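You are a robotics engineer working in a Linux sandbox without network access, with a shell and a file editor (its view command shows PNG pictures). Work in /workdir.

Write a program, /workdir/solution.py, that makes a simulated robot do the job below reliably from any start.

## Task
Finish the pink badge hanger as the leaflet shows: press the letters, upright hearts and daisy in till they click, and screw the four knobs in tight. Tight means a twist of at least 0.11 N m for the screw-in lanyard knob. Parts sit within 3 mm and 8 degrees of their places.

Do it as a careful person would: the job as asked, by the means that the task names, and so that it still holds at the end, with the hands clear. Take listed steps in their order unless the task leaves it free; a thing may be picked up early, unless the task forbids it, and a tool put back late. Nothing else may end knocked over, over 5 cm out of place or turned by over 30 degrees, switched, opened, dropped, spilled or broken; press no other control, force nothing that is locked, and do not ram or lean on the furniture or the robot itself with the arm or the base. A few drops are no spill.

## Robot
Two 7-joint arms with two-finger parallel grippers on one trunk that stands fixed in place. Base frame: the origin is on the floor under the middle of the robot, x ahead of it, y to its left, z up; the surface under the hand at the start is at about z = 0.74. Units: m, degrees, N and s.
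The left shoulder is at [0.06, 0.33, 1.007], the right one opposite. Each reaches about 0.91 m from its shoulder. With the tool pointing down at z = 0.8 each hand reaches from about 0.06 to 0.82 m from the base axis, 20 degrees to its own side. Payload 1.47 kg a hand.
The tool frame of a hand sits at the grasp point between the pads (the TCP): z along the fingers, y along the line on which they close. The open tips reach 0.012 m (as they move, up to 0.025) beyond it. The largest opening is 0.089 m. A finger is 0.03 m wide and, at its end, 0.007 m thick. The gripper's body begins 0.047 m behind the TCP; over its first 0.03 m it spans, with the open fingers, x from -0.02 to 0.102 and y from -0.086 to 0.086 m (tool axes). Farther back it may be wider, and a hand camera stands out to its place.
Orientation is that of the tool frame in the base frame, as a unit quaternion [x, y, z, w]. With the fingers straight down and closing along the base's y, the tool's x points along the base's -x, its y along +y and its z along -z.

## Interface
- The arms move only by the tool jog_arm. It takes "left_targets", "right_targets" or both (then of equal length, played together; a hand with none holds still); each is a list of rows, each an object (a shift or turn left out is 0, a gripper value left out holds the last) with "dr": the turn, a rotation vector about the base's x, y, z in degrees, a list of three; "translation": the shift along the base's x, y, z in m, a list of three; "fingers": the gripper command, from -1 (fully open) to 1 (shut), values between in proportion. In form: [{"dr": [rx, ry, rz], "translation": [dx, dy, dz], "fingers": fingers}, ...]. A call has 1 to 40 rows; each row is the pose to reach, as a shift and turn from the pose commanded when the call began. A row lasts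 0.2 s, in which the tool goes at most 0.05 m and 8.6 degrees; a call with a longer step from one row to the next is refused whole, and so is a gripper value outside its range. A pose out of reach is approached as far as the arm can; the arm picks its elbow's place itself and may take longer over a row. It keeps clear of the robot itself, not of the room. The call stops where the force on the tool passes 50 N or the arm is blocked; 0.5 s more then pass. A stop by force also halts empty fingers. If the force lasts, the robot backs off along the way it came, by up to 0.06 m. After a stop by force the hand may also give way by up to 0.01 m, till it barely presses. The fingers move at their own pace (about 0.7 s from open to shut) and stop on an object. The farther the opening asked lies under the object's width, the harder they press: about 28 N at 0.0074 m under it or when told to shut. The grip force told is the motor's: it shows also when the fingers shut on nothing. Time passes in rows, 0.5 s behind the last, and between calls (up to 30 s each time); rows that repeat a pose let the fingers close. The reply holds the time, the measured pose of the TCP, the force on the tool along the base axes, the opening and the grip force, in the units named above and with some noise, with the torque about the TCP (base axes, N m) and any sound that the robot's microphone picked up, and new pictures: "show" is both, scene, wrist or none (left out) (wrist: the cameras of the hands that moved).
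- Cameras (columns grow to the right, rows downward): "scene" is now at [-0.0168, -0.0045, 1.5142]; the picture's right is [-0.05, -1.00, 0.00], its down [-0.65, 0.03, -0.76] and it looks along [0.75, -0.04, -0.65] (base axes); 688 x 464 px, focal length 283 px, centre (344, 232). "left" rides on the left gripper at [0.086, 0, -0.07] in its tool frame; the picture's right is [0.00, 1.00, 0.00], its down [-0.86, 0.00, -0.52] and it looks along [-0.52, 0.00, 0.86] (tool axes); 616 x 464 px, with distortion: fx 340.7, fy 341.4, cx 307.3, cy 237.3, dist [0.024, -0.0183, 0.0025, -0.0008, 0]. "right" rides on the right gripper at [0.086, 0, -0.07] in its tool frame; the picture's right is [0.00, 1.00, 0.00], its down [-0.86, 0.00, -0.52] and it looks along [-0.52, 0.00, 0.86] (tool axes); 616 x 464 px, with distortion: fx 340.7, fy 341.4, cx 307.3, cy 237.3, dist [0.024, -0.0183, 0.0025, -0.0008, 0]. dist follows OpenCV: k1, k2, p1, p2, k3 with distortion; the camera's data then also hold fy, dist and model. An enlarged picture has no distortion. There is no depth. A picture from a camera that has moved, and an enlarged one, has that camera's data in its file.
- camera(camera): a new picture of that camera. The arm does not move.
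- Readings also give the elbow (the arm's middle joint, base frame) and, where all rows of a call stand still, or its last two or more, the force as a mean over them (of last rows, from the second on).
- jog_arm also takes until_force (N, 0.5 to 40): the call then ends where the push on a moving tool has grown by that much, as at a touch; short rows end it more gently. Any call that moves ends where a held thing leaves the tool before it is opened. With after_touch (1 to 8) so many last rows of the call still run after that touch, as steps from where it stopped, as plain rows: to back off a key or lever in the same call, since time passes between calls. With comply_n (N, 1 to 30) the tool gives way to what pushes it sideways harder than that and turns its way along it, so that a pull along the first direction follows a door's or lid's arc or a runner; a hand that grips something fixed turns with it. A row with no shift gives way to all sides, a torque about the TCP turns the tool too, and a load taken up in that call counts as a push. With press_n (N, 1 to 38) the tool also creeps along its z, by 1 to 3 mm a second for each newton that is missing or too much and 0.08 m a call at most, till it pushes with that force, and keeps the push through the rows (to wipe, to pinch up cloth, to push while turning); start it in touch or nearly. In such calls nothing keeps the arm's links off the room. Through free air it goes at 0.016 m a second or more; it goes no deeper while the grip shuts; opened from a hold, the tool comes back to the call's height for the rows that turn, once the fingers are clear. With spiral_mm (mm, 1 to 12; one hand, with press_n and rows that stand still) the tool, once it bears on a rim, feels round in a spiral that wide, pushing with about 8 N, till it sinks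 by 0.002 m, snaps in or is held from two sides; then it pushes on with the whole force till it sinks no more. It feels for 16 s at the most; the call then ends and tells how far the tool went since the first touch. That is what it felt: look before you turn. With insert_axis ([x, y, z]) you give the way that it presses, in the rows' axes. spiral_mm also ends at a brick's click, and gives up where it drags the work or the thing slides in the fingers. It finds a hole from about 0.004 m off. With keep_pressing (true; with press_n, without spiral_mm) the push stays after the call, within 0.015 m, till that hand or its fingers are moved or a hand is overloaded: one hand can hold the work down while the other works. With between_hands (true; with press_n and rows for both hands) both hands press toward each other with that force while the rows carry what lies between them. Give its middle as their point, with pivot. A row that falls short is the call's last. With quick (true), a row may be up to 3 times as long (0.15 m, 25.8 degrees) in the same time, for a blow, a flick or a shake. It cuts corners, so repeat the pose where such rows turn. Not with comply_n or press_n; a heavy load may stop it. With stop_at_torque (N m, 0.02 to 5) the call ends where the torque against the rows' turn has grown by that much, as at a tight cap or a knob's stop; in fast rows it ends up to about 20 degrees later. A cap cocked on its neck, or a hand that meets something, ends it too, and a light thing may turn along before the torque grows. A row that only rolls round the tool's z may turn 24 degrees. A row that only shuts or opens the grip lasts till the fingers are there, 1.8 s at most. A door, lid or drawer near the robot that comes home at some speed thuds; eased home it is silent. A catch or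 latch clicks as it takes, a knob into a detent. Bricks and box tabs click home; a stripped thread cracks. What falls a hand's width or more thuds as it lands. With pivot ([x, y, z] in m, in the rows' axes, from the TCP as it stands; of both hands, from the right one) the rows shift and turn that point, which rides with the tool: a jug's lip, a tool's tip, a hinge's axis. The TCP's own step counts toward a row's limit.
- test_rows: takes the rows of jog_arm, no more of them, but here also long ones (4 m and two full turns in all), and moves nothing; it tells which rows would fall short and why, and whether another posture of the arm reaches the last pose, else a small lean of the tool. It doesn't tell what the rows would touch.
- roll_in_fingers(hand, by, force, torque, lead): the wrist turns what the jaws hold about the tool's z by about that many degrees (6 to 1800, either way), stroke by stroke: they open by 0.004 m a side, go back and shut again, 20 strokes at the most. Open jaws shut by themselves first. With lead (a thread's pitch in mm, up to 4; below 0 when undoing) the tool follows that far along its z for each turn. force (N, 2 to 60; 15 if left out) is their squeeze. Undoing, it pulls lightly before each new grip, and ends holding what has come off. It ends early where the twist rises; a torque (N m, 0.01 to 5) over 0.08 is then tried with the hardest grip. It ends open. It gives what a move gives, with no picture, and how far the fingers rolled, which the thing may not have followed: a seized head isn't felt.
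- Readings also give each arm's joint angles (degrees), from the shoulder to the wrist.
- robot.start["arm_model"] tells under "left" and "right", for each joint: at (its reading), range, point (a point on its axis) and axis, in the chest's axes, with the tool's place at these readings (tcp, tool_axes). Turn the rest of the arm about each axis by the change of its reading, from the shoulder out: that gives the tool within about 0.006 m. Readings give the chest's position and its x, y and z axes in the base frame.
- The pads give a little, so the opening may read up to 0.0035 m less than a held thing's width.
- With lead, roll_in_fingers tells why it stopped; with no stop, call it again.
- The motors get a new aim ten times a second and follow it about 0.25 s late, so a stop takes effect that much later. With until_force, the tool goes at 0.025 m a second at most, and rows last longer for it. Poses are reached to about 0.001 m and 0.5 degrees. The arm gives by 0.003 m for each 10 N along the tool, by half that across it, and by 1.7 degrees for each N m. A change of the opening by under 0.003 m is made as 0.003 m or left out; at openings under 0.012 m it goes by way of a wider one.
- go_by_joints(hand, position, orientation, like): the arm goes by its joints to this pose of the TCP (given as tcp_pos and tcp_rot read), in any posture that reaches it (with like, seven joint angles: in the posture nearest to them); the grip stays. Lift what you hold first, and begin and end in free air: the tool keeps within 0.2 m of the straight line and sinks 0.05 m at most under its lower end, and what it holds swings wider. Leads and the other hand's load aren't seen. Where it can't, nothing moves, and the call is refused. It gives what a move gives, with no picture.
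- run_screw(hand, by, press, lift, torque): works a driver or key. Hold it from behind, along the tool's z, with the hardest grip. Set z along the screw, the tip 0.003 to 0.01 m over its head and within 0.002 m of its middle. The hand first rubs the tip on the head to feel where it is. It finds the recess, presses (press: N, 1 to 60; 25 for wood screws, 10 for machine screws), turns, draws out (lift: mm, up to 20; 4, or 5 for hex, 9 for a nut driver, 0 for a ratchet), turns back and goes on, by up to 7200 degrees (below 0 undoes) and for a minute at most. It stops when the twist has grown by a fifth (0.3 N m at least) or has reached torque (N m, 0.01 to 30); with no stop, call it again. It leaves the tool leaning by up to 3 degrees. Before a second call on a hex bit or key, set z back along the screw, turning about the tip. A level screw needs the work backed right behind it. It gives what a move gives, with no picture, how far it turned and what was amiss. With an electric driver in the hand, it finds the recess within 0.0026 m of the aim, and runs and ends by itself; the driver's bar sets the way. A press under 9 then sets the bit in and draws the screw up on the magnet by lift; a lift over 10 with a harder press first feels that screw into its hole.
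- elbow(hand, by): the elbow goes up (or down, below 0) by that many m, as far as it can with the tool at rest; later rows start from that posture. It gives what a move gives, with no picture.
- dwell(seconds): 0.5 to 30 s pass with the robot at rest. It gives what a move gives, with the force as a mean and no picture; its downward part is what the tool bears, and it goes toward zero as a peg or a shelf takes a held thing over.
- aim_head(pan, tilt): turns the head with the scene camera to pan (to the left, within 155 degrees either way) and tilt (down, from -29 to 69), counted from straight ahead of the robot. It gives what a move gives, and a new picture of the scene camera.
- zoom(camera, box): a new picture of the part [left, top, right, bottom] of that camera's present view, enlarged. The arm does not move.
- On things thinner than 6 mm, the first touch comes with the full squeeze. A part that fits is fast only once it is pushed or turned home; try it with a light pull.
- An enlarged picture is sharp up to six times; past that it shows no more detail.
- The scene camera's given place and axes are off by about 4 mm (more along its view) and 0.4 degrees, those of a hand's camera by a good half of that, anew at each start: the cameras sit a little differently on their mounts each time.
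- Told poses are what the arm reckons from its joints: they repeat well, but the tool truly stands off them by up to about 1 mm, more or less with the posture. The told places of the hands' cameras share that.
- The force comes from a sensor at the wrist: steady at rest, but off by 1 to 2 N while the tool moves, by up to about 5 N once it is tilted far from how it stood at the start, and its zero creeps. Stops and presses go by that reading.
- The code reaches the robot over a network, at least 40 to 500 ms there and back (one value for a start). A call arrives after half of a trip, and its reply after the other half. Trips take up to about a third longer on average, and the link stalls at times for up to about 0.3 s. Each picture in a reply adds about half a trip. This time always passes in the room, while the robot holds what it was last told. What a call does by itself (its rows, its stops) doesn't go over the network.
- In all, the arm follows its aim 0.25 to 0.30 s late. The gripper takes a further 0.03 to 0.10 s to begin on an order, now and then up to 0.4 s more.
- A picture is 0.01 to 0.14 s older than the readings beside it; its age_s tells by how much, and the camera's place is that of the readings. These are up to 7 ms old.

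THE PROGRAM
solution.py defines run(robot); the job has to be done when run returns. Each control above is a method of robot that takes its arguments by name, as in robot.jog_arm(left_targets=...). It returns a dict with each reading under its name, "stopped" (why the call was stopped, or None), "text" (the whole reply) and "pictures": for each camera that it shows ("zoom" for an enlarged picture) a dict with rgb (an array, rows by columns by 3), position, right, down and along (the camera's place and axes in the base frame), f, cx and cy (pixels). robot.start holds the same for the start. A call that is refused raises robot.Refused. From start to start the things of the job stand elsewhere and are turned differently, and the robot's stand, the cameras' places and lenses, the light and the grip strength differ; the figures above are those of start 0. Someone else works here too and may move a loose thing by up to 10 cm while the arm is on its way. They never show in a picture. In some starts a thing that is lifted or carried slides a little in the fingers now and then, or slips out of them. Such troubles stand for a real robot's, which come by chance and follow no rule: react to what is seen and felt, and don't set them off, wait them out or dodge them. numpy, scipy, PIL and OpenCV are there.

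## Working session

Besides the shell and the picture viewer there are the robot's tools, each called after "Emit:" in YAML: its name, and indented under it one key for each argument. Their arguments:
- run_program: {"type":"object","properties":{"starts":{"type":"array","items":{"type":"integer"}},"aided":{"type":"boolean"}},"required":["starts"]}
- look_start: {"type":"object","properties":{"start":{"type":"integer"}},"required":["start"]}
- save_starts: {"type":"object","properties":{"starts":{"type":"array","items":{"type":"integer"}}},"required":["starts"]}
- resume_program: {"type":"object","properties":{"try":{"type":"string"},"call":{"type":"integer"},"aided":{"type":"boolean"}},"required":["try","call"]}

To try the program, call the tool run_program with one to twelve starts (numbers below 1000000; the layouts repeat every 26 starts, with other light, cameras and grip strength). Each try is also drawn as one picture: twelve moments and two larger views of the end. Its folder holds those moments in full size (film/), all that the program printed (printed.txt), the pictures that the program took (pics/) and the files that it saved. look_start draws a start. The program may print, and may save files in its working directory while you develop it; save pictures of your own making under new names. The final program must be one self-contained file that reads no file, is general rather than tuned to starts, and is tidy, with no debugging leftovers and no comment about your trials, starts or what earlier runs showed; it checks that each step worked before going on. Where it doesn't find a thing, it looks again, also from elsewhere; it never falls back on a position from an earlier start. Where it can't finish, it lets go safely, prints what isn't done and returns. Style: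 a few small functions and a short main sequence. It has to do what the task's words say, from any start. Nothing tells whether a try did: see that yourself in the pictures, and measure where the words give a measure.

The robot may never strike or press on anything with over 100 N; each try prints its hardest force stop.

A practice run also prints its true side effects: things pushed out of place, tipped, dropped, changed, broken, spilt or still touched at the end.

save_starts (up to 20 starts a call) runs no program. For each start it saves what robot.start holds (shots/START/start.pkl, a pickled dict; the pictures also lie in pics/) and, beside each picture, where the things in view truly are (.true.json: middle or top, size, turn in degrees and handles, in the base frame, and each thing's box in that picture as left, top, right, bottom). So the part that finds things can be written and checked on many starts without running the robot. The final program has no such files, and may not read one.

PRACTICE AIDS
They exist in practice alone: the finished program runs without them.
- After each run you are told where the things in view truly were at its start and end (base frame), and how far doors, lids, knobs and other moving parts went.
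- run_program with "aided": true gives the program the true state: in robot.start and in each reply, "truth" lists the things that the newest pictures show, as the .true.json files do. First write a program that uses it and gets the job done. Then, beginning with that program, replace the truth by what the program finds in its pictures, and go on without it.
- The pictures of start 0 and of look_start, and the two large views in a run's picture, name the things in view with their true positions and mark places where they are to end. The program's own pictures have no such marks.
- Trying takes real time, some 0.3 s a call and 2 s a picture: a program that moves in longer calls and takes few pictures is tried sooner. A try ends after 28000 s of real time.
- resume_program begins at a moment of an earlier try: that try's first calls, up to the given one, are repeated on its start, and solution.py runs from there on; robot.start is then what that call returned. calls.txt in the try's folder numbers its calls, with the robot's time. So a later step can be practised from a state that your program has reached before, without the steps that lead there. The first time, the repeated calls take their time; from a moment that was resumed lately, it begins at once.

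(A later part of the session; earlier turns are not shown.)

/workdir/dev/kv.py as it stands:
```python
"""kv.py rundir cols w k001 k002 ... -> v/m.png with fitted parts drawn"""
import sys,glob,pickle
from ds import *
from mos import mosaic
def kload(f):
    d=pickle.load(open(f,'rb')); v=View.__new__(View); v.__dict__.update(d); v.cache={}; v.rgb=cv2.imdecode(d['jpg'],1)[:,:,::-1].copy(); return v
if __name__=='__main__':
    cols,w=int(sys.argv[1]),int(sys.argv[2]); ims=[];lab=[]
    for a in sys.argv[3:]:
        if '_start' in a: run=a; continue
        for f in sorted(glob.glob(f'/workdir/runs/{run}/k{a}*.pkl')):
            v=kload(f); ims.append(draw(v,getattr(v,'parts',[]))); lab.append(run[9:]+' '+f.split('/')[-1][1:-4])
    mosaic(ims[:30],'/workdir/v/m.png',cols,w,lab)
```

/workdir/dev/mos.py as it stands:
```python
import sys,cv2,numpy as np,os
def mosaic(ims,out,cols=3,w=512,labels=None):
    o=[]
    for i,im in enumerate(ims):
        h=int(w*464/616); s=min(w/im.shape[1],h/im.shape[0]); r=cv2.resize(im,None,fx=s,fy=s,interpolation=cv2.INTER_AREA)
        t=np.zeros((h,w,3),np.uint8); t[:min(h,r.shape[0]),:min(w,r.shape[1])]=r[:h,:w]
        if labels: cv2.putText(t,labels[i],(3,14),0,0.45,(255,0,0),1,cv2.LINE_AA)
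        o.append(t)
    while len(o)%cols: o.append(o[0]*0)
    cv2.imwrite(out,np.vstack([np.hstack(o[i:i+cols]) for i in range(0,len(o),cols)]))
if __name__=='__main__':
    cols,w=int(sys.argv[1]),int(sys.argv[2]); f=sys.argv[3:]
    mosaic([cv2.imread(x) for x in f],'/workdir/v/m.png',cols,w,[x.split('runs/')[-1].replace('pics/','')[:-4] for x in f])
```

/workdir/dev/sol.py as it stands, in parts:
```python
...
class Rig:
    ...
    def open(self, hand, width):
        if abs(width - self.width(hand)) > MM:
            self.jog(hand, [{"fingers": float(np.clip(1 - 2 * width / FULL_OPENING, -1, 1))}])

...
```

View /workdir/v/m.png

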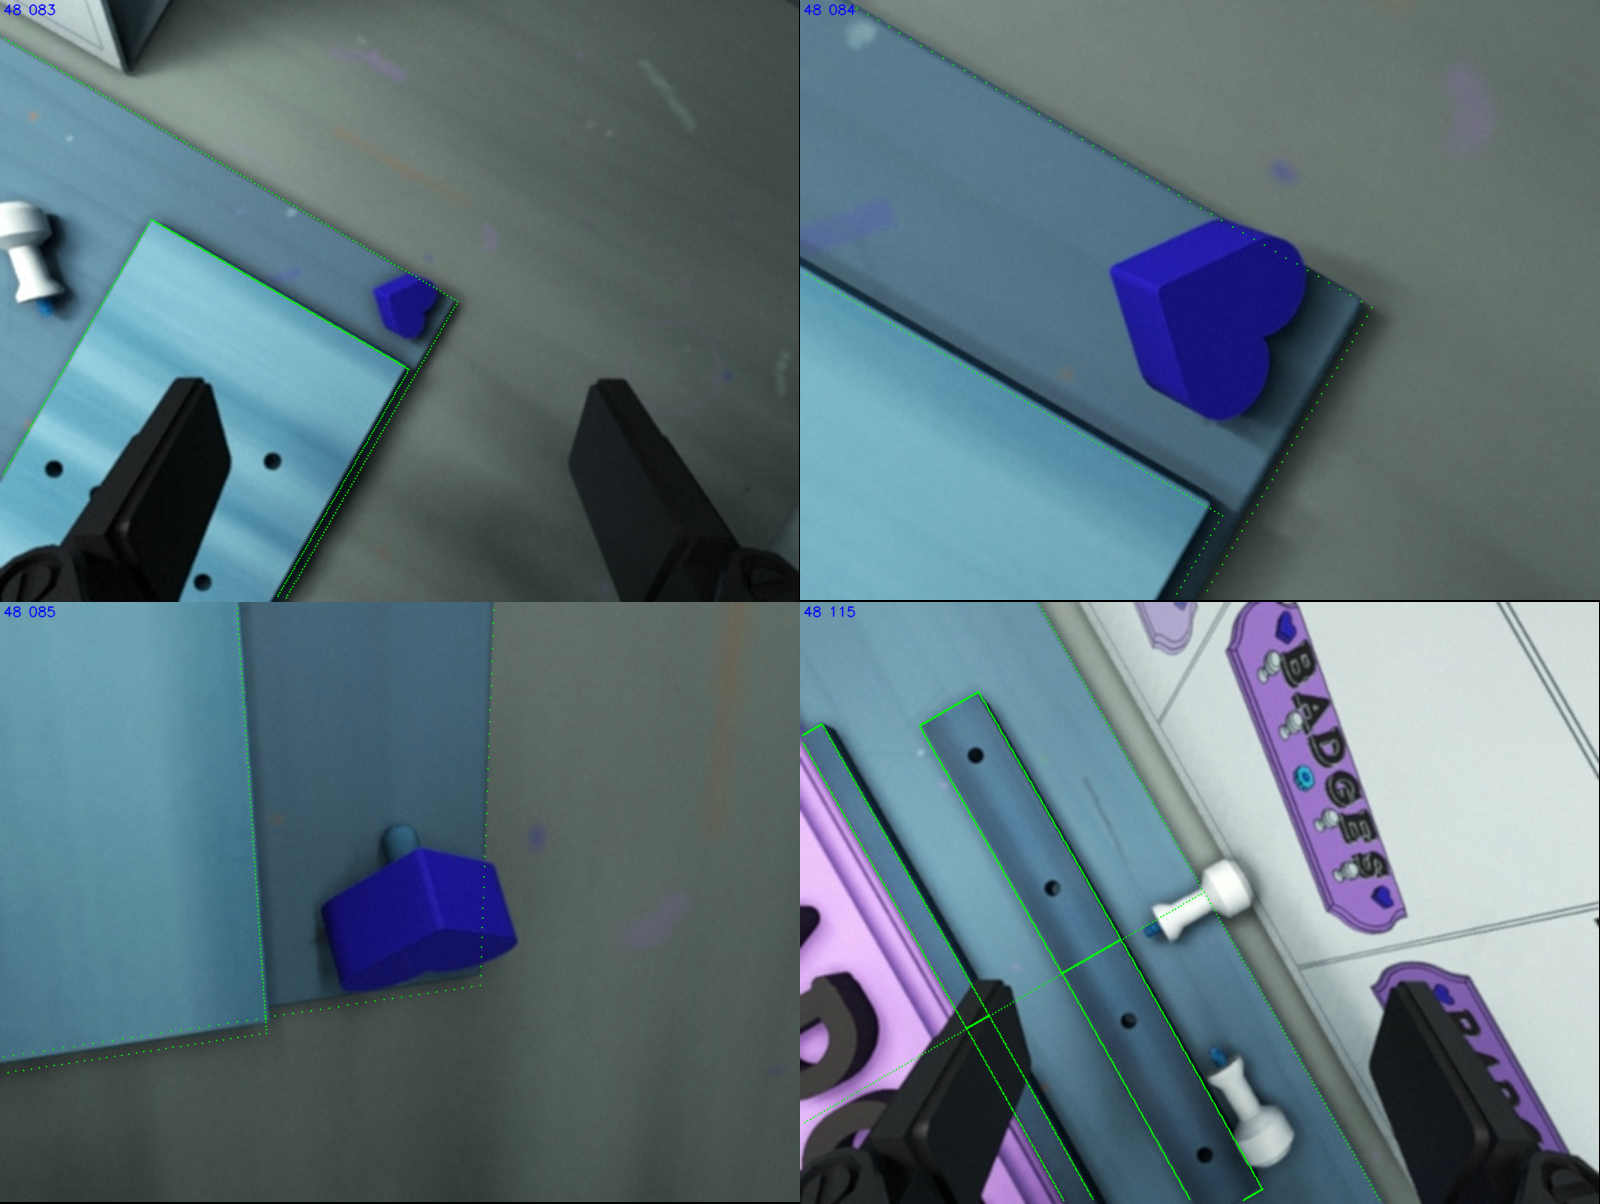

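```bash
cd /workdir; awk -F'[][ ]' '($2>=205 && $2<=312)' runs/016_start63/log.txt | cut -c1-200; echo ......; awk -F'[][ ]' '($2>=385 && $2<=470) || ($2>=605 && $2<=640)' runs/016_start63/log.txt | cut -c1-200
```

```text
[205 389s]   holes [ 1.04 -1.99 -0.1 ] touch [-0.14  0.23  7.13]
[206 400s]   spiral [-2.04  0.03  0.03] stopped in row 2 (right hand): it sank and bears again, or is held from two sides; the commanded pose is now the measured one
[208 402s]   see D right share 0.74 moved [-0.3   0.52  0.56] [-0.63  0.76  0.03] k062
[208 402s]   seat? [-0.88 -1.44  0.38] lean 0.55 twist -0.66
[214 412s]   fingertips at [ 0.54 -0.08  0.82] right
[215 416s]   pressed 24 [-1.4, -1.0, 22.4] snap
[217 420s] === DONE D
[217 420s]   best stop place inf [ 0.58 -0.15  0.77] 1.00
[217 420s] TROUBLE no hand gets there
[220 425s]   bent route 0.07
[225 437s] inspect letter right [ 0.91 -0.34  0.77] k063 [0.26 0.42 0.95]
[225 437s]   found G merit 13.04 rival 6.65 share 0.70 [ 910.67 -351.66  757.45] tilt 55.10 k064
[225 437s]   found G merit 4.41 rival 4.29 share 0.65 [ 902.51 -350.16  755.35] tilt 55.05 k065
[225 437s]   found G merit 4.49 rival 4.05 share 0.64 [ 901.24 -351.42  757.15] tilt 55.10 k066
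[225 437s]   best stop place inf [ 0.58 -0.15  0.77] 1.00
[225 437s] TROUBLE the fingers can't get at the G
[231 453s] inspect letter right [ 0.87 -0.37  0.76] k069 [0.04 0.16 0.47]
[231 453s]   found E merit -0.32 rival 0 share 0.59 [ 882.15 -343.68  754.64] tilt 73.83 k070
[231 453s]   found G merit 2.24 rival 0.93 share 0.65 [ 882.21 -343.64  754.43] tilt 73.78 k071
[231 453s]   found E merit 1.51 rival 0.20 share 0.62 [ 881.97 -343.13  752.66] tilt 73.82 k072
[237 466s] inspect letter right [0.48 0.18 0.76] k073 [-0.62  1.36  1.55]
[239 469s]   found G merit 173.27 rival 35.41 share 0.89 [463.72 177.93 763.45] tilt 22.74 k074
[241 473s]   found G merit 143.99 rival 16.17 share 0.86 [463.69 177.85 763.67] tilt 23.13 k075
[241 473s] surveyed ['heart', 'daisy', 'knob', 'knob', 'knob', 'knob', 'S', 'heart', 'E', 'G']
[241 473s]   best stop table 12.29 [0.35 0.   0.75] 0.84
[241 473s] MOVE daisy left to table pick z [-0.3   0.05 -0.95] put z [-0.23  0.   -0.97] w 30.25
[247 489s]   see daisy left share 0.82 moved [-0.97 -2.51 -0.  ] [ 0.67  2.98 -0.12] k076
[250 495s]   shut 0.95 [0.3, 0.1, -0.4] off [-0.33 -0.1  -0.74]
[251 497s]   held 0.81 shift [-0.36  0.49 -0.32] turn [-0.89  1.27 -0.07] k077
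[263 518s] inspect daisy left [0.35 0.   0.76] k078 [-1.38  0.58  0.77]
[265 520s]   found daisy merit 78.73 rival 60.31 share 0.88 [349.37  -0.23 753.78] tilt 32.90 k079
[267 523s]   found daisy merit 57.72 rival 37.83 share 0.63 [349.14  -0.3  756.14] tilt 33.95 k080
[267 523s]   best stop place 4.53 [ 0.58 -0.15  0.77] 1.00
[267 523s] MOVE G right to place pick z [ 0.19 -0.14 -0.97] put z [-0.02  0.17 -0.98] w 51.36
[270 528s]   bent route 0.07
[276 540s]   see G right share 0.87 moved [-0.49 -0.56 -0.27] [-0.24 -1.25  0.39] k081
[279 546s]   shut -0.66 [-0.2, -0.3, 0.5] off [0.44 0.13 0.66]
[280 549s]   held 0.82 shift [0.2  0.74 0.2 ] turn [-1.23  0.38 -0.37] k082
[284 556s]   held 0.65 shift [ 0.05 -0.77  0.24] turn [ 0.17 -0.91 -0.38] k083
[284 556s]   holes shown 6 k084
[286 562s]   holes [-1.01 -0.94 -0.61] touch [0.44 0.28 0.96]
[288 564s]   see G right share 0.82 moved [-0.01 -0.48 -0.1 ] [ 0.57 -0.08 -0.39] k085
[288 564s]   seat? [-0.6  -1.17  0.26] lean 0.35 twist -0.45
[294 574s]   fingertips at [ 0.51 -0.29  1.09] right
[295 578s]   pressed 24 [-3.2, -1.5, 27.5] snap
[297 580s] === DONE G
[297 580s]   best stop place inf [ 0.58 -0.19  0.77] 1.00
[297 580s] TROUBLE the fingers can't get at the E
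[302 591s] inspect letter left [0.77 0.19 0.76] k088 [-0.79  0.59]
[304 594s]   found E merit 119.42 rival 40.32 share 0.75 [769.61 196.08 756.36] tilt 34.78 k089
[307 602s]   found E merit 41.71 rival 2.36 share 0.49 [769.63 196.09 756.45] tilt 34.80 k090
[307 602s] surveyed ['heart', 'knob', 'knob', 'knob', 'knob', 'S', 'heart', 'daisy', 'E']
[307 602s]   best stop place 8.62 [ 0.58 -0.19  0.77] 1.00
[307 602s] MOVE E left to place pick z [ 0.25  0.08 -0.97] put z [-0.   -0.77 -0.64] w 51.60
[312 613s]   see E left share 0.80 moved [-0.07  0.01  0.1 ] [-0.19 -0.43  0.24] k091
......
[390 789s] inspect heart left [0.35 0.12 0.76] k103 [-0.75  1.32]
[392 791s]   found heart merit 51.09 rival 47.59 share 0.83 [356.27 118.22 746.23] tilt 91.87 k104
[394 794s]   found heart merit 32.42 rival 24.45 share 0.61 [355.97 118.85 748.91] tilt 89.14 k105
[397 800s]   found heart merit 4.65 rival 0 share 0.35 [355.56 117.31 750.74] tilt 91.07 k106
[400 805s]   found heart merit 50.56 rival 44.17 share 0.82 [356.43 118.53 746.11] tilt 91.46 k107
[402 808s]   found heart merit 25.88 rival 19.40 share 0.61 [355.68 119.39 748.12] tilt 89.05 k108
[405 814s]   found heart merit -3.80 rival 0 share 0.28 [355.72 117.11 750.35] tilt 92.26 k109
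[405 814s] TROUBLE the heart isn't where it was laid
[409 820s] inspect heart left [0.59 0.33 0.75] k110 [1.1]
[413 824s]   found heart merit -37.79 rival 0 share 0.03 [568.98 329.53 746.35] tilt 89.15 k111
[418 834s] inspect heart left [0.35 0.12 0.76] k114 [-0.74  1.36]
[420 836s]   found heart merit 47.27 rival 39.03 share 0.82 [356.88 115.97 743.93] tilt 92.00 k115
[422 842s]   found heart merit 14.58 rival 1.65 share 0.38 [354.99 117.81 751.73] tilt 89.57 k116
[424 846s]   found heart merit 48.37 rival 36.10 share 0.99 [356.03 119.14 740.35] tilt 89.91 k117
[427 850s]   found heart merit 29.90 rival 18.35 share 0.61 [355.7  119.31 748.25] tilt 89.09 k118
[427 850s] surveyed ['knob', 'knob', 'knob', 'knob', 'heart', 'daisy', 'heart']
[427 850s]   best stop place 15.87 [0.59 0.05 0.77] 1.00
[427 850s] MOVE heart left to place pick z [-0.44 -0.74 -0.51] put z [-0.35 -0.35 -0.87] w 26.02
[433 870s]   see heart left share 0.90 moved [ 0.17 -0.4  -0.22] [-1.98  1.14  0.38] k119
[436 876s]   shut -26.02 [1.2, 0.3, -0.3] off [-0.    0.02 -0.15]
[437 878s] TROUBLE the heart isn't in the fingers
[444 887s] inspect heart left [0.35 0.12 0.76] k120 [-0.51  1.23]
[446 889s]   found heart merit 57.32 rival 42.52 share 0.83 [328.34  89.17 745.71] tilt 90.90 k121
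[448 892s]   found heart merit 39.26 rival 20.22 share 0.67 [328.54  89.26 748.95] tilt 90.03 k122
[448 892s]   best stop table 24.73 [0.35 0.11 0.75] 0.00
[448 892s] MOVE heart right to table pick z [-0.08  0.08 -0.99] put z [ 0.11 -0.06 -0.99] w 22.30
[454 916s]   see heart right share 0.67 moved [-0.2  -2.57 -0.95] [-0.16 -0.69 -0.54] k123
[457 922s]   shut 0.10 [-0.6, 0.3, 0.3] off [-0.09 -0.62  0.4 ]
[458 925s]   held 0.71 shift [-0.3   0.17 -0.27] turn [-3.7   0.02  4.15] k124
[470 947s] inspect heart right [0.35 0.12 0.75] k125 [-0.69  0.82  1.27]
[610 1251s] inspect knob left [0.35 0.   0.75] k150 [-0.27]
[612 1253s]   found knob merit 84.02 rival 0 share 0.85 [346.65   3.3  750.04] tilt 83.34 k151
[615 1259s]   found knob merit 20.07 rival 0 share 0.43 [348.25   3.87 752.64] tilt 84.18 k152
[619 1264s]   found knob merit 91.58 rival 11.19 share 0.89 [347.88   2.79 749.66] tilt 83.65 k153
[622 1272s]   found knob merit 17.97 rival 0 share 0.43 [350.24   5.42 750.62] tilt 83.28 k154
[622 1272s] TROUBLE the knob isn't where it was laid
[625 1276s] inspect knob left [0.67 0.03 0.76] k155 [0.64 0.71 0.84]
[627 1278s]   found knob merit -44.44 rival 0 share 0.13 [656.37  16.79 761.1 ] tilt 15.10 k156
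[629 1281s]   found knob merit -43.66 rival 0 share 0.16 [658.01 143.44 758.68] tilt 11.94 k157
[635 1292s] inspect knob right [ 0.23 -0.37  0.76] k160 []
[637 1294s]   found knob merit -38.18 rival 0 share 0.12 [ 200.51 -372.91  759.04] tilt 11.61 k161
[639 1296s] inspect knob right [ 0.23 -0.43  0.76] k162 []
```

```bash
cd /workdir; grep -H calibrated runs/016_*/log.txt runs/015_*/log.txt | cut -c6-200; head -30 runs/016_start63/trace.txt | cut -c1-200; grep -h END runs/016_*/log.txt | cut -c1-20,100-300
```

```text
016_start48/log.txt:[8 18s] calibrated right [-0.68  1.84  4.04] [ 556.03 -123.91  767.91]
016_start48/log.txt:[16 33s] calibrated left [ 1.4  -0.32  0.98] [ 555.98 -125.85  768.38]
016_start53/log.txt:[8 16s] calibrated right [0.61 1.21 1.42] [556.38 -24.54 768.62]
016_start53/log.txt:[16 30s] calibrated left [-0.02 -3.46  4.02] [555.24 -24.6  768.02]
016_start54/log.txt:[8 18s] calibrated right [-1.83  2.2   0.47] [ 556.64 -126.54  769.55]
016_start54/log.txt:[16 32s] calibrated left [ 1.22  1.34 -2.06] [ 555.8  -123.33  769.32]
016_start55/log.txt:[8 19s] calibrated right [-1.   -1.38  1.47] [556.32 -74.31 768.39]
016_start55/log.txt:[16 34s] calibrated left [ 1.21 -0.25  1.4 ] [556.59 -76.25 767.53]
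016_start57/log.txt:[8 20s] calibrated right [-0.27  0.37 -0.29] [557.19 -25.56 768.6 ]
016_start57/log.txt:[16 34s] calibrated left [-0.6   1.43 -6.  ] [556.07 -25.21 768.35]
016_start62/log.txt:[8 19s] calibrated right [ 2.8   0.57 -3.58] [ 556.69 -226.26  767.71]
016_start62/log.txt:[16 36s] calibrated left [-0.63 -3.48 -1.09] [ 556.28 -225.73  768.55]
016_start63/log.txt:[8 17s] calibrated right [ 0.45 -1.19  0.82] [ 557.38 -126.17  767.68]
016_start63/log.txt:[16 31s] calibrated left [ 0.66  0.73 -1.55] [ 555.41 -123.3   768.49]
016_start65/log.txt:[8 17s] calibrated right [ 0.56  0.12 -1.56] [ 556.52 -224.41  769.04]
016_start65/log.txt:[16 32s] calibrated left [ 0.12 -2.05  2.26] [ 554.79 -225.26  769.05]
016_start73/log.txt:[8 20s] calibrated right [0.35 0.35 0.3 ] [ 556.67 -124.11  768.24]
016_start73/log.txt:[16 37s] calibrated left [ 0.25 -0.06 -1.36] [ 557.46 -125.64  767.9 ]
016_start75/log.txt:[8 16s] calibrated right [-1.16 -3.32  4.36] [ 556.14 -224.61  767.38]
016_start75/log.txt:[16 31s] calibrated left [-1.71  1.33  3.48] [ 557.11 -225.2   768.39]
016_start82/log.txt:[8 17s] calibrated right [-1.3   1.76 -5.18] [555.46 -76.16 769.21]
016_start82/log.txt:[16 30s] calibrated left [0.71 0.47 1.05] [556.61 -74.1  768.69]
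016_start90/log.txt:[8 20s] calibrated right [-2.03  1.06  0.04] [ 557.86 -224.8   767.8 ]
016_start90/log.txt:[16 39s] calibrated left [1.67 2.57 0.99] [ 554.93 -224.2   769.12]
015_start27/log.txt:[8 18s] calibrated right [-0.15  1.48 -0.03] [557.02 -25.14 768.91]
015_start27/log.txt:[16 31s] calibrated left [-1.14  2.09  2.04] [555.78 -23.92 769.39]
015_start36/log.txt:[8 19s] calibrated right [ 1.45 -0.8  -2.34] [ 556.87 -226.16  768.64]
015_start36/log.txt:[16 35s] calibrated left [0.97 0.4  1.09] [ 555.41 -223.67  769.18]
015_start40/log.txt:[8 22s] calibrated right [-2.66 -0.35 -0.46] [557.02 -75.   769.01]
015_start40/log.txt:[16 40s] calibrated left [-0.19 -1.15 -4.11] [557.31 -76.28 768.64]
015_start46/log.txt:[8 16s] calibrated right [0.33 2.06 3.02] [ 556.8  -224.86  769.15]
015_start46/log.txt:[16 31s] calibrated left [ 1.75 -0.37  1.27] [ 555.77 -224.16  768.4 ]
015_start49/log.txt:[8 16s] calibrated right [-0.67 -0.26  1.61] [ 555.13 -224.41  768.41]
015_start49/log.txt:[16 31s] calibrated left [ 0.4  -1.42  0.06] [ 556.93 -226.49  768.11]
015_start50/log.txt:[8 18s] calibrated right [-0.3   1.28 -0.28] [555.47 -24.72 768.69]
015_start50/log.txt:[16 32s] calibrated left [ 0.05 -0.2   0.53] [557.43 -25.25 768.92]
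015_start51/log.txt:[8 20s] calibrated right [-2.32 -0.66  2.85] [ 555.91 -124.4   768.59]
015_start51/log.txt:[16 36s] calibrated left [ 2.3  -1.59 -0.75] [ 555.69 -126.1   768.53]
015_start56/log.txt:[8 19s] calibrated right [0.83 0.43 1.36] [557.85 -74.87 768.4 ]
015_start56/log.txt:[16 34s] calibrated left [ 1.39 -3.01  2.66] [555.75 -75.43 769.04]
015_start58/log.txt:[8 16s] calibrated right [ 0.31  1.92 -1.54] [ 555.2  -125.81  769.49]
015_start58/log.txt:[16 32s] calibrated left [ 0.28 -1.38 -3.83] [ 557.02 -124.55  768.5 ]
015_start59/log.txt:[8 17s] calibrated right [ 0.33  0.72 -2.05] [ 556.17 -224.88  768.83]
015_start59/log.txt:[16 31s] calibrated left [0.76 0.83 2.33] [ 557.3  -226.52  768.52]
015_start64/log.txt:[8 16s] calibrated right [-0.16  1.7   1.35] [ 557.51 -223.96  768.02]
015_start64/log.txt:[16 32s] calibrated left [ 0.93 -5.6  -2.66] [ 556.41 -226.76  768.86]
015_start71/log.txt:[8 19s] calibrated right [1.8  1.49 2.31] [556.32 -24.76 769.62]
015_start71/log.txt:[16 32s] calibrated left [-0.28 -0.1  -0.97] [556.49 -25.32 769.01]
#1 go_by_joints left {} t=5.2 p [329.8 429.7 999.7] F [0.1, -0.1, -0.1] M [0.01, 0.02, 0.0] w 0.0889 stop None
#2 dwell right {'seconds': 0.5} t=6.2 p [ 487.1  -90.  1004.3] F [0.1, 0.0, 0.1] M [0.0, 0.01, 0.01] w 0.0889 stop None
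#3 go_by_joints right {} t=7.3 p [ 528.7 -139.2  942.8] F [0.1, 0.1, 0.0] M [0.0, 0.02, 0.01] w 0.0889 stop None
#4 dwell right {'seconds': 0.5} t=8.4 p [ 528.6 -139.6  942.7] F [0.1, 0.2, 0.1] M [-0.02, 0.01, 0.01] w 0.0889 stop None
#5 go_by_joints right {} t=13.4 p [ 559.1 -198.1  932. ] F [0.1, -0.1, 0.2] M [0.01, 0.01, 0.0] w 0.0889 stop None
#6 dwell right {'seconds': 0.5} t=14.5 p [ 559.1 -198.   932. ] F [0.2, -0.1, 0.1] M [0.01, 0.03, 0.0] w 0.0889 stop None
#7 go_by_joints right {} t=16.3 p [ 580.4 -125.   947.6] F [0.3, -0.1, 0.2] M [0.01, 0.03, -0.01] w 0.0889 stop None
#8 dwell right {'seconds': 0.5} t=17.3 p [ 580.6 -125.1  946.7] F [0.2, -0.1, 0.0] M [0.01, 0.03, 0.0] w 0.0889 stop None
#9 go_by_joints right {} t=19.3 p [ 329.6 -485.1 1000.3] F [0.0, 0.0, 0.0] M [0.0, 0.0, 0.0] w 0.0889 stop None
#10 dwell right {'seconds': 0.5} t=20.4 p [ 329.7 -485.1 1000.3] F [0.0, 0.1, 0.1] M [-0.01, 0.0, 0.0] w 0.0889 stop None
#11 go_by_joints left {} t=24.5 p [513.4  13.7 935.1] F [0.2, -0.1, 0.0] M [0.03, 0.03, -0.01] w 0.0889 stop None
#12 dwell right {'seconds': 0.5} t=25.6 p [ 329.8 -485.2 1000.2] F [0.0, -0.1, -0.1] M [0.02, -0.01, 0.0] w 0.0889 stop None
#13 go_by_joints left {} t=26.8 p [567.1  53.  930. ] F [0.7, 0.4, 0.3] M [-0.01, 0.06, -0.06] w 0.0889 stop None
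#14 dwell right {'seconds': 0.5} t=27.8 p [ 329.7 -485.2 1000.2] F [0.0, -0.1, 0.1] M [0.01, 0.0, 0.0] w 0.0889 stop None
#15 go_by_joints left {} t=29.7 p [621.1  14.5 934.7] F [0.3, 0.1, 0.4] M [0.03, 0.04, -0.04] w 0.0889 stop None
#16 dwell right {'seconds': 0.5} t=30.7 p [ 329.8 -485.1 1000.2] F [-0.1, 0.0, 0.0] M [0.0, -0.02, 0.01] w 0.0889 stop None
#17 go_by_joints left {} t=33.8 p [ 329.5  429.8 1000.2] F [0.2, -0.1, 0.1] M [0.01, 0.02, 0.0] w 0.0889 stop None
#18 dwell right {'seconds': 0.5} t=34.9 p [ 329.7 -485.2 1000.2] F [0.0, 0.0, 0.1] M [0.0, 0.0, 0.0] w 0.0889 stop None
#19 go_by_joints left {} t=37.4 p [565.7 288.8 863.3] F [-0.7, 0.1, -0.2] M [-0.01, -0.1, -0.05] w 0.0889 stop None
#20 dwell right {'seconds': 0.5} t=38.5 p [ 330.2 -485.  1000.1] F [0.0, -0.1, 0.1] M [0.01, -0.01, 0.0] w 0.0889 stop None
#21 go_by_joints left {} t=39.4 p [573.8 293.4 863.8] F [-0.3, 0.1, -0.4] M [0.0, -0.06, -0.02] w 0.0889 stop None
#22 dwell right {'seconds': 0.5} t=40.5 p [ 330.1 -485.1 1000.1] F [0.0, -0.1, -0.1] M [0.01, -0.01, 0.0] w 0.0889 stop None
#23 go_by_joints left {} t=44.7 p [579.3 295.2 867.1] F [-0.1, 0.3, -0.3] M [-0.05, -0.02, -0.01] w 0.0889 stop None
#24 dwell right {'seconds': 0.5} t=45.8 p [ 330.1 -485.2 1000.1] F [0.1, -0.2, 0.0] M [0.04, 0.01, 0.0] w 0.0889 stop None
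#25 jog_arm left {'until_force': 5} t=46.9 p [578.9 295.2 852.8] F [0.0, 0.0, -0.2] M [0.0, -0.02, 0.0] w 0.0889 stop None
#26 jog_arm left {} t=48.4 p [578.7 295.2 867.5] F [-0.4, 0.2, -0.3] M [-0.03, -0.06, -0.02] w 0.0889 stop None
#27 go_by_joints left {} t=50.0 p [563.8 306.6 867.8] F [-0.4, 0.1, 0.0] M [-0.02, -0.06, -0.01] w 0.0889 stop None
#28 dwell right {'seconds': 0.5} t=51.1 p [ 330.1 -485.2 1000.1] F [0.1, 0.0, 0.3] M [0.0, 0.01, 0.0] w 0.0889 stop None
#29 jog_arm left {'until_force': 5} t=52.5 p [564.3 306.4 852.1] F [-0.1, 0.0, -0.1] M [-0.01, -0.03, 0.0] w 0.0889 stop None
#30 jog_arm left {} t=54.1 p [564.3 306.4 867.2] F [-0.4, 0.3, 0.1] M [-0.06, -0.05, -0.01] w 0.0889 stop None
[725 2112s] END [] s
[708 2036s] END [] s
[622 1839s] END [] s
[1054 2986s] END ['A
[781 2337s] END [] s
[703 2258s] END [] s
[798 2204s] END [] s
[586 1856s] END [] s
[624 2097s] END [] s
[669 1998s] END [] s
[623 1867s] END [] s
[595 2102s] END [] s
```

```bash
cd /workdir/dev; python kv.py 4 400 016_start63 063 064 069 070 104 105 106 117 119 151 152 153
```

```text
(no output)
```

View /workdir/v/m.png

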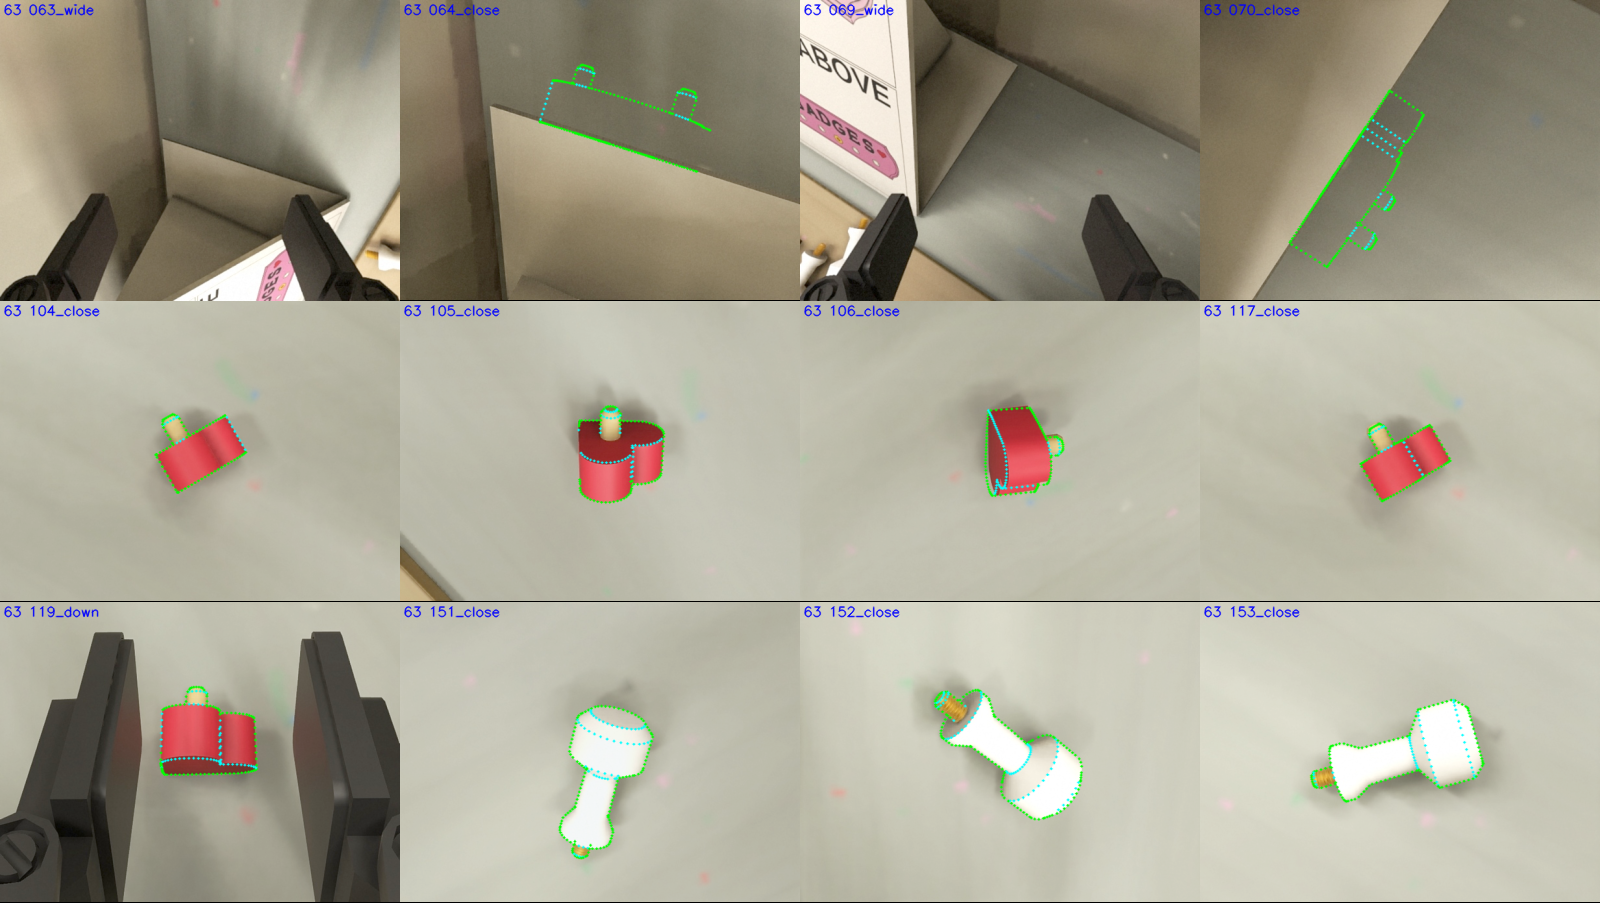

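```bash
cd /workdir; cat > dev/ins.py <<'E'
import re,glob,sys,collections
rows=collections.defaultdict(list)
V=lambda s:[float(x) for x in s.split()]
for f in sorted(sum((glob.glob(f'/workdir/runs/{r}_*/log.txt') for r in sys.argv[1:]),[])):
    kind=None;cur=None
    for l in open(f):
        m=re.search(r'MOVE (\w+)',l)
        if m: kind=m[1]
        m=re.search(r'holes shown (\d+)',l)
        if m: n=int(m[1])
        m=re.search(r'holes \[(.*?)\] touch \[(.*?)\]',l)
        if m: cur=['%s n%d t%.1f'%(f.split('start')[1][:-8],n,V(m[2])[2])]; rows[kind if kind in('knob','heart','daisy') else 'letter'].append(cur)
        m=re.search(r'pushed \[(.*?)\]',l)
        if m: cur.append('p%.1f'%V(m[1])[2])
        m=re.search(r'spiral \[(.*?)\] (\w+)',l)
        if m: v=V(m[1]); cur.append('s%.1f(%.1f%s)'%(v[2],(v[0]**2+v[1]**2)**.5,'!' if m[2]=='None' else ''))
for k,v in rows.items():
    v.sort(key=lambda c:float(c[0].split('t')[-1])); print(k,len(v)); print('  '+' | '.join(' '.join(c) for c in v if k!='letter' or float(c[0].split('t')[-1])>2.5))
E
python dev/ins.py 015 016
```

```text
letter 143
  27 n2 t2.7 | 65 n2 t3.2 | 82 n7 t4.1 | 49 n5 t4.2 | 53 n5 t5.7 p0.7 | 62 n4 t5.9 p0.1 | 36 n4 t6.0 p0.1 | 71 n5 t6.0 p0.6 | 40 n6 t6.1 p6.6 s-0.1(0.9) | 54 n4 t6.1 p0.9 | 51 n5 t6.2 p0.1 | 59 n6 t6.3 p0.3 | 64 n7 t6.3 p6.5 s0.2(1.4) | 65 n4 t6.3 p0.0 | 27 n4 t6.4 p0.4 | 50 n5 t6.4 p0.3 | 73 n5 t6.4 p0.5 | 56 n6 t6.5 p6.6 s0.4(0.7) | 36 n6 t6.6 p0.5 | 46 n6 t6.6 p6.8 s0.1(0.7) | 49 n2 t6.6 p0.4 | 50 n6 t6.6 p0.9 | 51 n4 t6.7 s0.3(1.1) | 51 n4 t6.7 p5.6 s-0.7(0.7!) | 58 n6 t6.7 p0.2 | 71 n6 t6.7 s0.0(3.7) | 75 n6 t6.7 p6.8 s0.1(1.3) | 90 n7 t6.7 s-0.5(1.1) | 46 n6 t6.8 s0.9(1.3) | 48 n6 t6.8 s0.3(0.7) | 54 n6 t6.8 s0.4(1.0) | 54 n3 t6.8 s0.3(0.4) | 57 n4 t6.8 s0.5(0.8) | 27 n6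 t6.9 s0.9(3.7) | 40 n2 t6.9 s0.7(2.4) | 49 n6 t6.9 s-0.3(1.8) | 65 n6 t6.9 s0.5(2.3) | 54 n6 t7.0 s-0.0(1.2) | 55 n3 t7.0 s0.2(2.0) | 73 n4 t7.0 s0.7(1.3) | 82 n6 t7.0 s-0.1(0.2) | 36 n6 t7.1 s1.5(1.9) | 46 n2 t7.1 s0.6(0.7) | 59 n4 t7.1 s0.7(1.0) | 63 n6 t7.1 s0.0(2.0) | 75 n6 t7.1 s0.7(0.9) | 50 n4 t7.2 s1.0(2.1) | 63 n5 t7.2 s0.4(1.8) | 65 n5 t7.2 s1.4(2.5) | 90 n4 t7.2 s0.7(0.5) | 59 n6 t7.3 s0.8(1.0) | 63 n4 t7.3 s0.7(1.1) | 46 n6 t7.5 s1.5(2.3!) | 46 n5 t7.5 s-1.4(2.1) | 90 n6 t7.5 s0.6(0.9) | 71 n3 t7.6 s1.1(1.2) | 62 n7 t7.7 s-1.8(4.2) | 65 n7 t7.8 s-0.2(1.8) | 73 n6 t7.8 s-0.2(1.1) | 53 n5 t8.0 s0.7(1.5) | 63 n7 t8.0 s-0.4(2.1)
daisy 24
  27 n3 t0.2 | 56 n3 t0.2 | 36 n3 t0.3 | 46 n2 t0.7 | 53 n3 t0.7 | 63 n3 t0.7 | 49 n2 t0.9 | 82 n3 t0.9 | 90 n1 t1.5 | 48 n2 t1.7 | 51 n4 t5.9 p6.8 s-0.0(0.7) | 57 n3 t6.0 p0.2 | 64 n1 t6.1 p-0.3 | 40 n2 t6.5 p0.3 | 55 n5 t6.6 p6.6 s0.0(0.6) | 65 n4 t6.6 p0.6 | 62 n1 t7.0 s0.7(1.2) | 50 n3 t7.1 s0.5(1.0) | 71 n2 t7.1 s1.0(2.3) | 54 n3 t7.3 s0.4(0.6) | 59 n3 t7.4 s0.6(1.4!) | 73 n2 t7.4 s1.1(0.3) | 58 n4 t8.0 s0.0(2.5) | 75 n2 t8.0 s1.3(0.7!)
knob 99
  65 n1 t4.6 | 82 n0 t4.7 | 73 n1 t4.8 | 51 n1 t5.0 | 90 n1 t5.0 | 48 n1 t5.1 | 53 n1 t5.1 | 57 n0 t5.1 | 58 n0 t5.2 | 71 n1 t5.2 | 73 n1 t5.2 | 46 n1 t5.3 | 51 n2 t5.3 | 56 n1 t5.3 | 64 n1 t5.3 | 48 n1 t5.3 | 53 n2 t5.3 | 62 n0 t5.3 | 65 n2 t5.3 | 50 n1 t5.4 | 64 n2 t5.4 | 64 n1 t5.4 | 53 n2 t5.4 | 82 n1 t5.4 | 51 n2 t5.5 | 48 n1 t5.5 | 57 n1 t5.5 | 63 n2 t5.5 | 82 n2 t5.5 | 82 n2 t5.5 | 90 n2 t5.5 | 36 n1 t5.6 | 46 n1 t5.6 | 73 n2 t5.6 | 75 n2 t5.6 | 40 n2 t5.7 | 46 n2 t5.7 | 50 n2 t5.7 | 56 n0 t5.7 | 59 n0 t5.7 | 27 n1 t5.8 | 36 n1 t5.8 | 58 n2 t5.8 | 59 n2 t5.8 | 71 n0 t5.8 | 55 n2 t5.8 | 27 n3 t5.9 | 51 n2 t5.9 | 71 n1 t5.9 | 54 n2 t5.9 | 55 n3 t5.9 | 62 n2 t5.9 | 63 n2 t5.9 | 40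 n1 t6.0 | 49 n1 t6.0 | 50 n1 t6.0 | 56 n1 t6.0 | 59 n2 t6.0 | 64 n2 t6.0 | 71 n1 t6.0 | 57 n1 t6.0 | 65 n1 t6.0 | 27 n3 t6.1 | 49 n0 t6.1 | 49 n0 t6.1 | 54 n1 t6.1 | 57 n1 t6.1 | 90 n2 t6.1 | 50 n2 t6.2 | 53 n1 t6.2 | 62 n2 t6.2 | 54 n1 t6.3 | 75 n2 t6.3 | 49 n0 t6.5 | 54 n1 t6.5 | 63 n1 t6.6 | 90 n2 t7.2 s4.9(4.0!) | 65 n0 t7.3 s3.6(1.0) | 56 n1 t7.4 s2.5(2.0!) | 59 n1 t7.4 s4.0(0.6) | 58 n0 t7.6 s4.6(1.8) | 73 n0 t7.7 s3.1(2.8) | 46 n1 t7.8 s2.8(2.1) | 36 n2 t7.9 s4.2(1.8!) | 58 n2 t7.9 s4.1(1.1!) | 55 n2 t7.9 s2.2(1.6!) | 40 n1 t8.1 s2.8(2.7) | 40 n0 t8.1 s4.5(0.9) | 48 n0 t8.1 s5.6(2.4!) | 75 n0 t8.1 s3.6(4.0) | 53 n2 t8.2 s5.1(1.3!) | 62 n1 t8.2 s4.2(2.0) | 63 n1 t8.2 s4.6(1.7) | 48 n0 t8.3 s4.7(0.9!) | 75 n0 t8.4 s3.9(3.3) | 55 n4 t8.5 s4.1(0.9!) | 75 n0 t8.6 s5.0(3.1!) | 27 n0 t8.7 s3.8(3.1) | 36 n3 t10.5 s6.3(1.7!)
heart 52
  51 n2 t-0.7 | 82 n1 t-0.3 | 75 n2 t0.0 | 57 n2 t0.1 | 71 n2 t0.2 | 55 n4 t0.2 | 56 n1 t0.5 | 55 n3 t0.5 | 49 n2 t0.6 | 53 n2 t0.6 | 53 n1 t1.5 | 59 n2 t5.9 p5.9 s-0.8(1.5) | 64 n3 t6.0 p0.6 | 40 n2 t6.4 p-0.1 | 50 n3 t6.4 p-0.2 | 58 n1 t6.4 p-0.1 | 48 n1 t6.4 p0.2 | 56 n2 t6.5 p6.2 s-0.3(1.1) | 62 n3 t6.5 p0.4 | 90 n2 t6.5 p6.5 s-0.5(0.4) | 59 n3 t6.6 p0.1 | 55 n3 t6.7 p6.6 s1.5(1.1!) | 57 n1 t6.7 p6.7 s0.1(1.6) | 75 n1 t6.7 p6.6 s-2.7(2.6) | 48 n2 t6.8 s-0.6(0.6) | 73 n1 t6.8 s3.8(6.6) | 40 n2 t6.9 s-0.5(2.8) | 63 n1 t6.9 s0.8(2.5) | 58 n3 t7.1 s-0.2(1.9) | 73 n1 t7.2 s0.2(1.2) | 40 n2 t7.3 s3.0(4.4!) | 46 n2 t7.3 s-0.5(3.2) | 53 n3 t7.3 s-1.3(1.8) | 62 n2 t7.3 s-0.1(2.9) | 82 n2 t7.3 s3.5(9.1!) | 51 n0 t7.4 s-0.5(1.7) | 54 n3 t7.4 s4.3(9.3!) | 49 n1 t7.5 s-0.8(1.8) | 90 n3 t7.5 s-1.2(2.3) | 46 n3 t7.6 s-2.7(1.3) | 71 n3 t7.6 s1.0(0.9!) | 57 n1 t7.6 s0.9(5.1) | 65 n3 t7.7 s-2.9(3.1) | 54 n1 t7.8 s0.2(0.2) | 65 n1 t7.8 s1.4(1.0) | 71 n3 t8.0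 s0.5(1.0) | 82 n3 t8.0 s0.1(3.3) | 50 n2 t8.1 s0.0(3.3) | 63 n1 t8.1 s-0.2(2.3) | 54 n3 t8.2 s0.2(1.6) | 40 n0 t8.3 s-1.3(8.3) | 62 n3 t8.3 s3.3(2.3)
```

```bash
cd /workdir; grep -A1 -E "^#(119|120|121|122|123) " runs/016_start65/trace.txt | cut -c1-330; awk -F'[][ ]' '($2>=110 && $2<=150)' runs/016_start65/log.txt | cut -c1-180; echo; grep -A1 -E "^#(415|416|417|418|419) " runs/016_start73/trace.txt | cut -c1-330;  awk -F'[][ ]' '($2>=392 && $2<=445)' runs/016_start73/log.txt | cut -c1-180; grep -l DRAG runs/016*/log.txt; grep -h END runs/016_*/log.txt | sed 's/.*cpu/cpu/' | tr '\n' ' '
```

```text
#119 jog_arm left {'until_force': 5} t=233.0 p [611.1  76.7 786.5] F [-0.1, 0.3, -0.2] M [-0.04, -0.03, 0.01] w 0.058 stop None
#120 jog_arm left {} t=234.6 p [610.8  76.8 786.8] F [-0.2, -0.3, -0.3] M [0.02, -0.05, 0.01] w 0.0515 stop None
#121 jog_arm left {'until_force': 10} t=237.0 p [610.2  76.6 821.7] F [-0.1, -0.1, -0.1] M [0.02, -0.02, 0.0] w 0.0221 stop stopped in row 9 (left hand): the held thing left the tool; the commanded pose is now the measured one
#122 jog_arm left {} t=238.1 p [610.1  76.3 821.9] F [-0.1, -0.1, 0.1] M [0.01, -0.02, 0.0] w 0.0289 stop None
#123 jog_arm left {} t=239.8 p [610.5  76.2 858.6] F [-0.1, -0.5, 0.5] M [0.06, -0.03, 0.0] w 0.0289 stop None
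#124 jog_arm left {} t=241.5 p [610.1  76.3 868.3] F [-0.2, -0.4, -0.1] M [0.06, -0.03, 0.0] w 0.0289 stop None
[111 214s]   found knob merit 62.80 rival 0 share 0.74 [ 395.79 -257.76  752.22] tilt 83.05 k041
[111 214s] surveyed ['heart', 'G', 'B', 'knob', 'daisy', 'E', 'knob', 'knob', 'D', 'S', 'A', 'heart', 'knob']
[111 214s]   best stop place 5.17 [ 0.58 -0.08  0.77] 1.00
[111 214s] MOVE B left to place pick z [-0.01  0.   -1.  ] put z [ 0.  0. -1.] w 51.60
[117 229s]   see B left share 0.84 moved [ 0.43 -0.13 -0.2 ] [ 0.52 -0.57 -0.11] k042
[120 235s]   shut -0.10 [-0.2, -0.3, -0.3] off [0.84 0.14 0.15]
[123 240s] TROUBLE the B didn't come up
[127 246s] inspect letter left [0.61 0.06 0.77] k043 [-0.71  0.44  0.83]
[129 249s]   found B merit 149.71 rival 31.37 share 0.86 [611.73  73.14 773.93] tilt 16.14 k044
[131 254s]   found B merit 128.84 rival 10.96 share 0.83 [611.74  73.12 773.81] tilt 16.15 k045
[131 254s]   best stop place 5.55 [ 0.58 -0.08  0.77] 1.00
[131 254s] MOVE B left to place pick z [ 0.01  0.28 -0.96] put z [ 0.  0. -1.] w 51.60
[135 262s]   see B left share 0.85 moved [ 0.11 -0.52  1.34] [ 1.31 -0.45 -0.18] k046
[138 268s]   shut -0.10 [0.1, 0.0, -0.7] off [-0.62  0.33 -0.24]
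[139 271s]   held 0.71 shift [-0.26  0.95 -0.64] turn [-0.46  0.03 -0.09] k047
[143 278s]   held 0.72 shift [0.52 0.25 0.81] turn [ 0.37 -4.33 -0.02] k048
[143 278s]   holes shown 4 k049
[145 283s]   holes [-0.62 -0.52  0.47] touch [0.31 0.16 0.52]
[147 286s]   see B left share 0.83 moved [ 0.01 -0.05  0.37] [ 0.91 -0.2  -0.14] k050
[147 286s]   seat? [-0.24 -0.4   1.55] lean 0.70 twist -0.48

#415 jog_arm right {'until_force': 5} t=1006.4 p [ 583.3 -297.4  797.4] F [-0.1, 0.3, 0.0] M [-0.03, -0.02, 0.0] w 0.0323 stop None
#416 jog_arm right {} t=1007.6 p [ 583.6 -297.3  797.7] F [1.7, 1.5, 0.5] M [0.0, -0.05, -0.01] w 0.0262 stop None
#417 jog_arm right {'until_force': 4} t=1008.9 p [ 583.6 -297.4  798.3] F [1.1, 0.8, 0.1] M [0.02, -0.05, -0.01] w 0.0262 stop stopped in row 2 (right hand): the force on the tool changed by as much as was asked; the commanded pose now lies on the row's line, as far along as t
#418 jog_arm right {} t=1010.2 p [ 583.6 -297.4  798.4] F [0.0, 0.2, -0.3] M [-0.03, 0.02, -0.01] w 0.0333 stop None
#419 jog_arm right {} t=1011.8 p [ 582.9 -297.3  829.8] F [-0.4, 0.4, -0.5] M [-0.05, -0.05, -0.01] w 0.0333 stop None
#420 jog_arm right {} t=1013.9 p [ 582.5 -297.5  869.6] F [-0.4, 0.4, 0.2] M [-0.06, -0.05, -0.01] w 0.0333 stop None
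[396 946s]   see heart right share 0.90 moved [-0.68 -0.16 -0.48] [1.14 1.85 0.75] k094
[399 953s]   shut -0.42 [-0.4, 0.0, -0.1] off [-0.11  0.04 -0.52]
[400 956s]   held 0.87 shift [-0.63  0.24  0.52] turn [-1.13  0.17 -1.18] k095
[404 968s]   held 0.77 shift [-6.34  0.09  1.37] turn [ 1.78 -6.2   2.1 ] k096
[404 968s]   best stop place 6.13 [ 0.59 -0.3   0.77] 1.00
[404 968s]   holes shown 1 k097
[406 974s]   holes [ 0.29 -0.56 -0.29] touch [0.19 0.15 6.8 ]
[407 988s]   spiral [-5.61  3.45  3.8 ] stopped in row 2 (right hand): it sank and bears again, or is held from two sides; the commanded pose is now the measured one
[409 991s]   see heart right share 0.80 moved [ 3.07 -2.66 -3.53] [-0.7   0.97  1.32] k098
[409 991s]   seat? [-2.55 -0.35 -0.12] lean 0.22 twist 4.00
[409 991s]   best stop place 3.41 [ 0.59 -0.3   0.77] 1.00
[409 991s] MOVE heart right to place pick z [-0.  0. -1.] put z [ 0.  0. -1.] w 26.20
[413 1002s]   see heart right share 0.87 moved [1.09 0.23 0.16] [ 0.65 -0.53  0.07] k099
[416 1008s]   shut 0.00 [1.7, 1.5, 0.5] off [0.13 0.27 0.57]
[419 1012s] TROUBLE the heart didn't come up
[423 1019s] inspect heart right [ 0.58 -0.3   0.77] k100 [-0.55]
[425 1022s]   found heart merit 45.84 rival 35.66 share 0.94 [ 583.4  -297.2   776.11] tilt 1.71 k101
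[427 1028s]   found heart merit 50.00 rival 39.62 share 0.85 [ 583.28 -297.41  775.63] tilt 1.12 k102
[427 1028s]   seat? [-1.84 -0.53  0.76] lean 1.12 twist 3.85
[432 1039s]   fingertips at [ 0.83 -0.52  1.18] right
[433 1042s]   pressed 24 [-2.6, -0.2, 25.0] snap
[435 1047s] === DONE heart
[435 1047s]   best stop place 6.15 [ 0.52 -0.12  0.77] 1.00
[435 1047s] MOVE daisy left to place pick z [ 0.08 -0.11 -0.99] put z [-0.25 -0.59 -0.77] w 30.25
[442 1063s]   see daisy left share 0.94 moved [ 0.21 -0.83  0.19] [ 0.13  0.3  -0.78] k103
[445 1069s]   shut 1.15 [-0.2, -0.4, 0.3] off [-0.2   0.49 -0.4 ]
runs/016_start75/log.txt
cpu 100.95 rss 245 cpu 137.24 rss 247 cpu 103.02 rss 245 cpu 314.95 rss 247 cpu 197.66 rss 248 cpu 137.76 rss 247 cpu 162.26 rss 249 cpu 104.41 rss 261 cpu 134.56 rss 263 cpu 98.15 rss 246 cpu 109.15 rss 249 cpu 78.07 rss 246 
```

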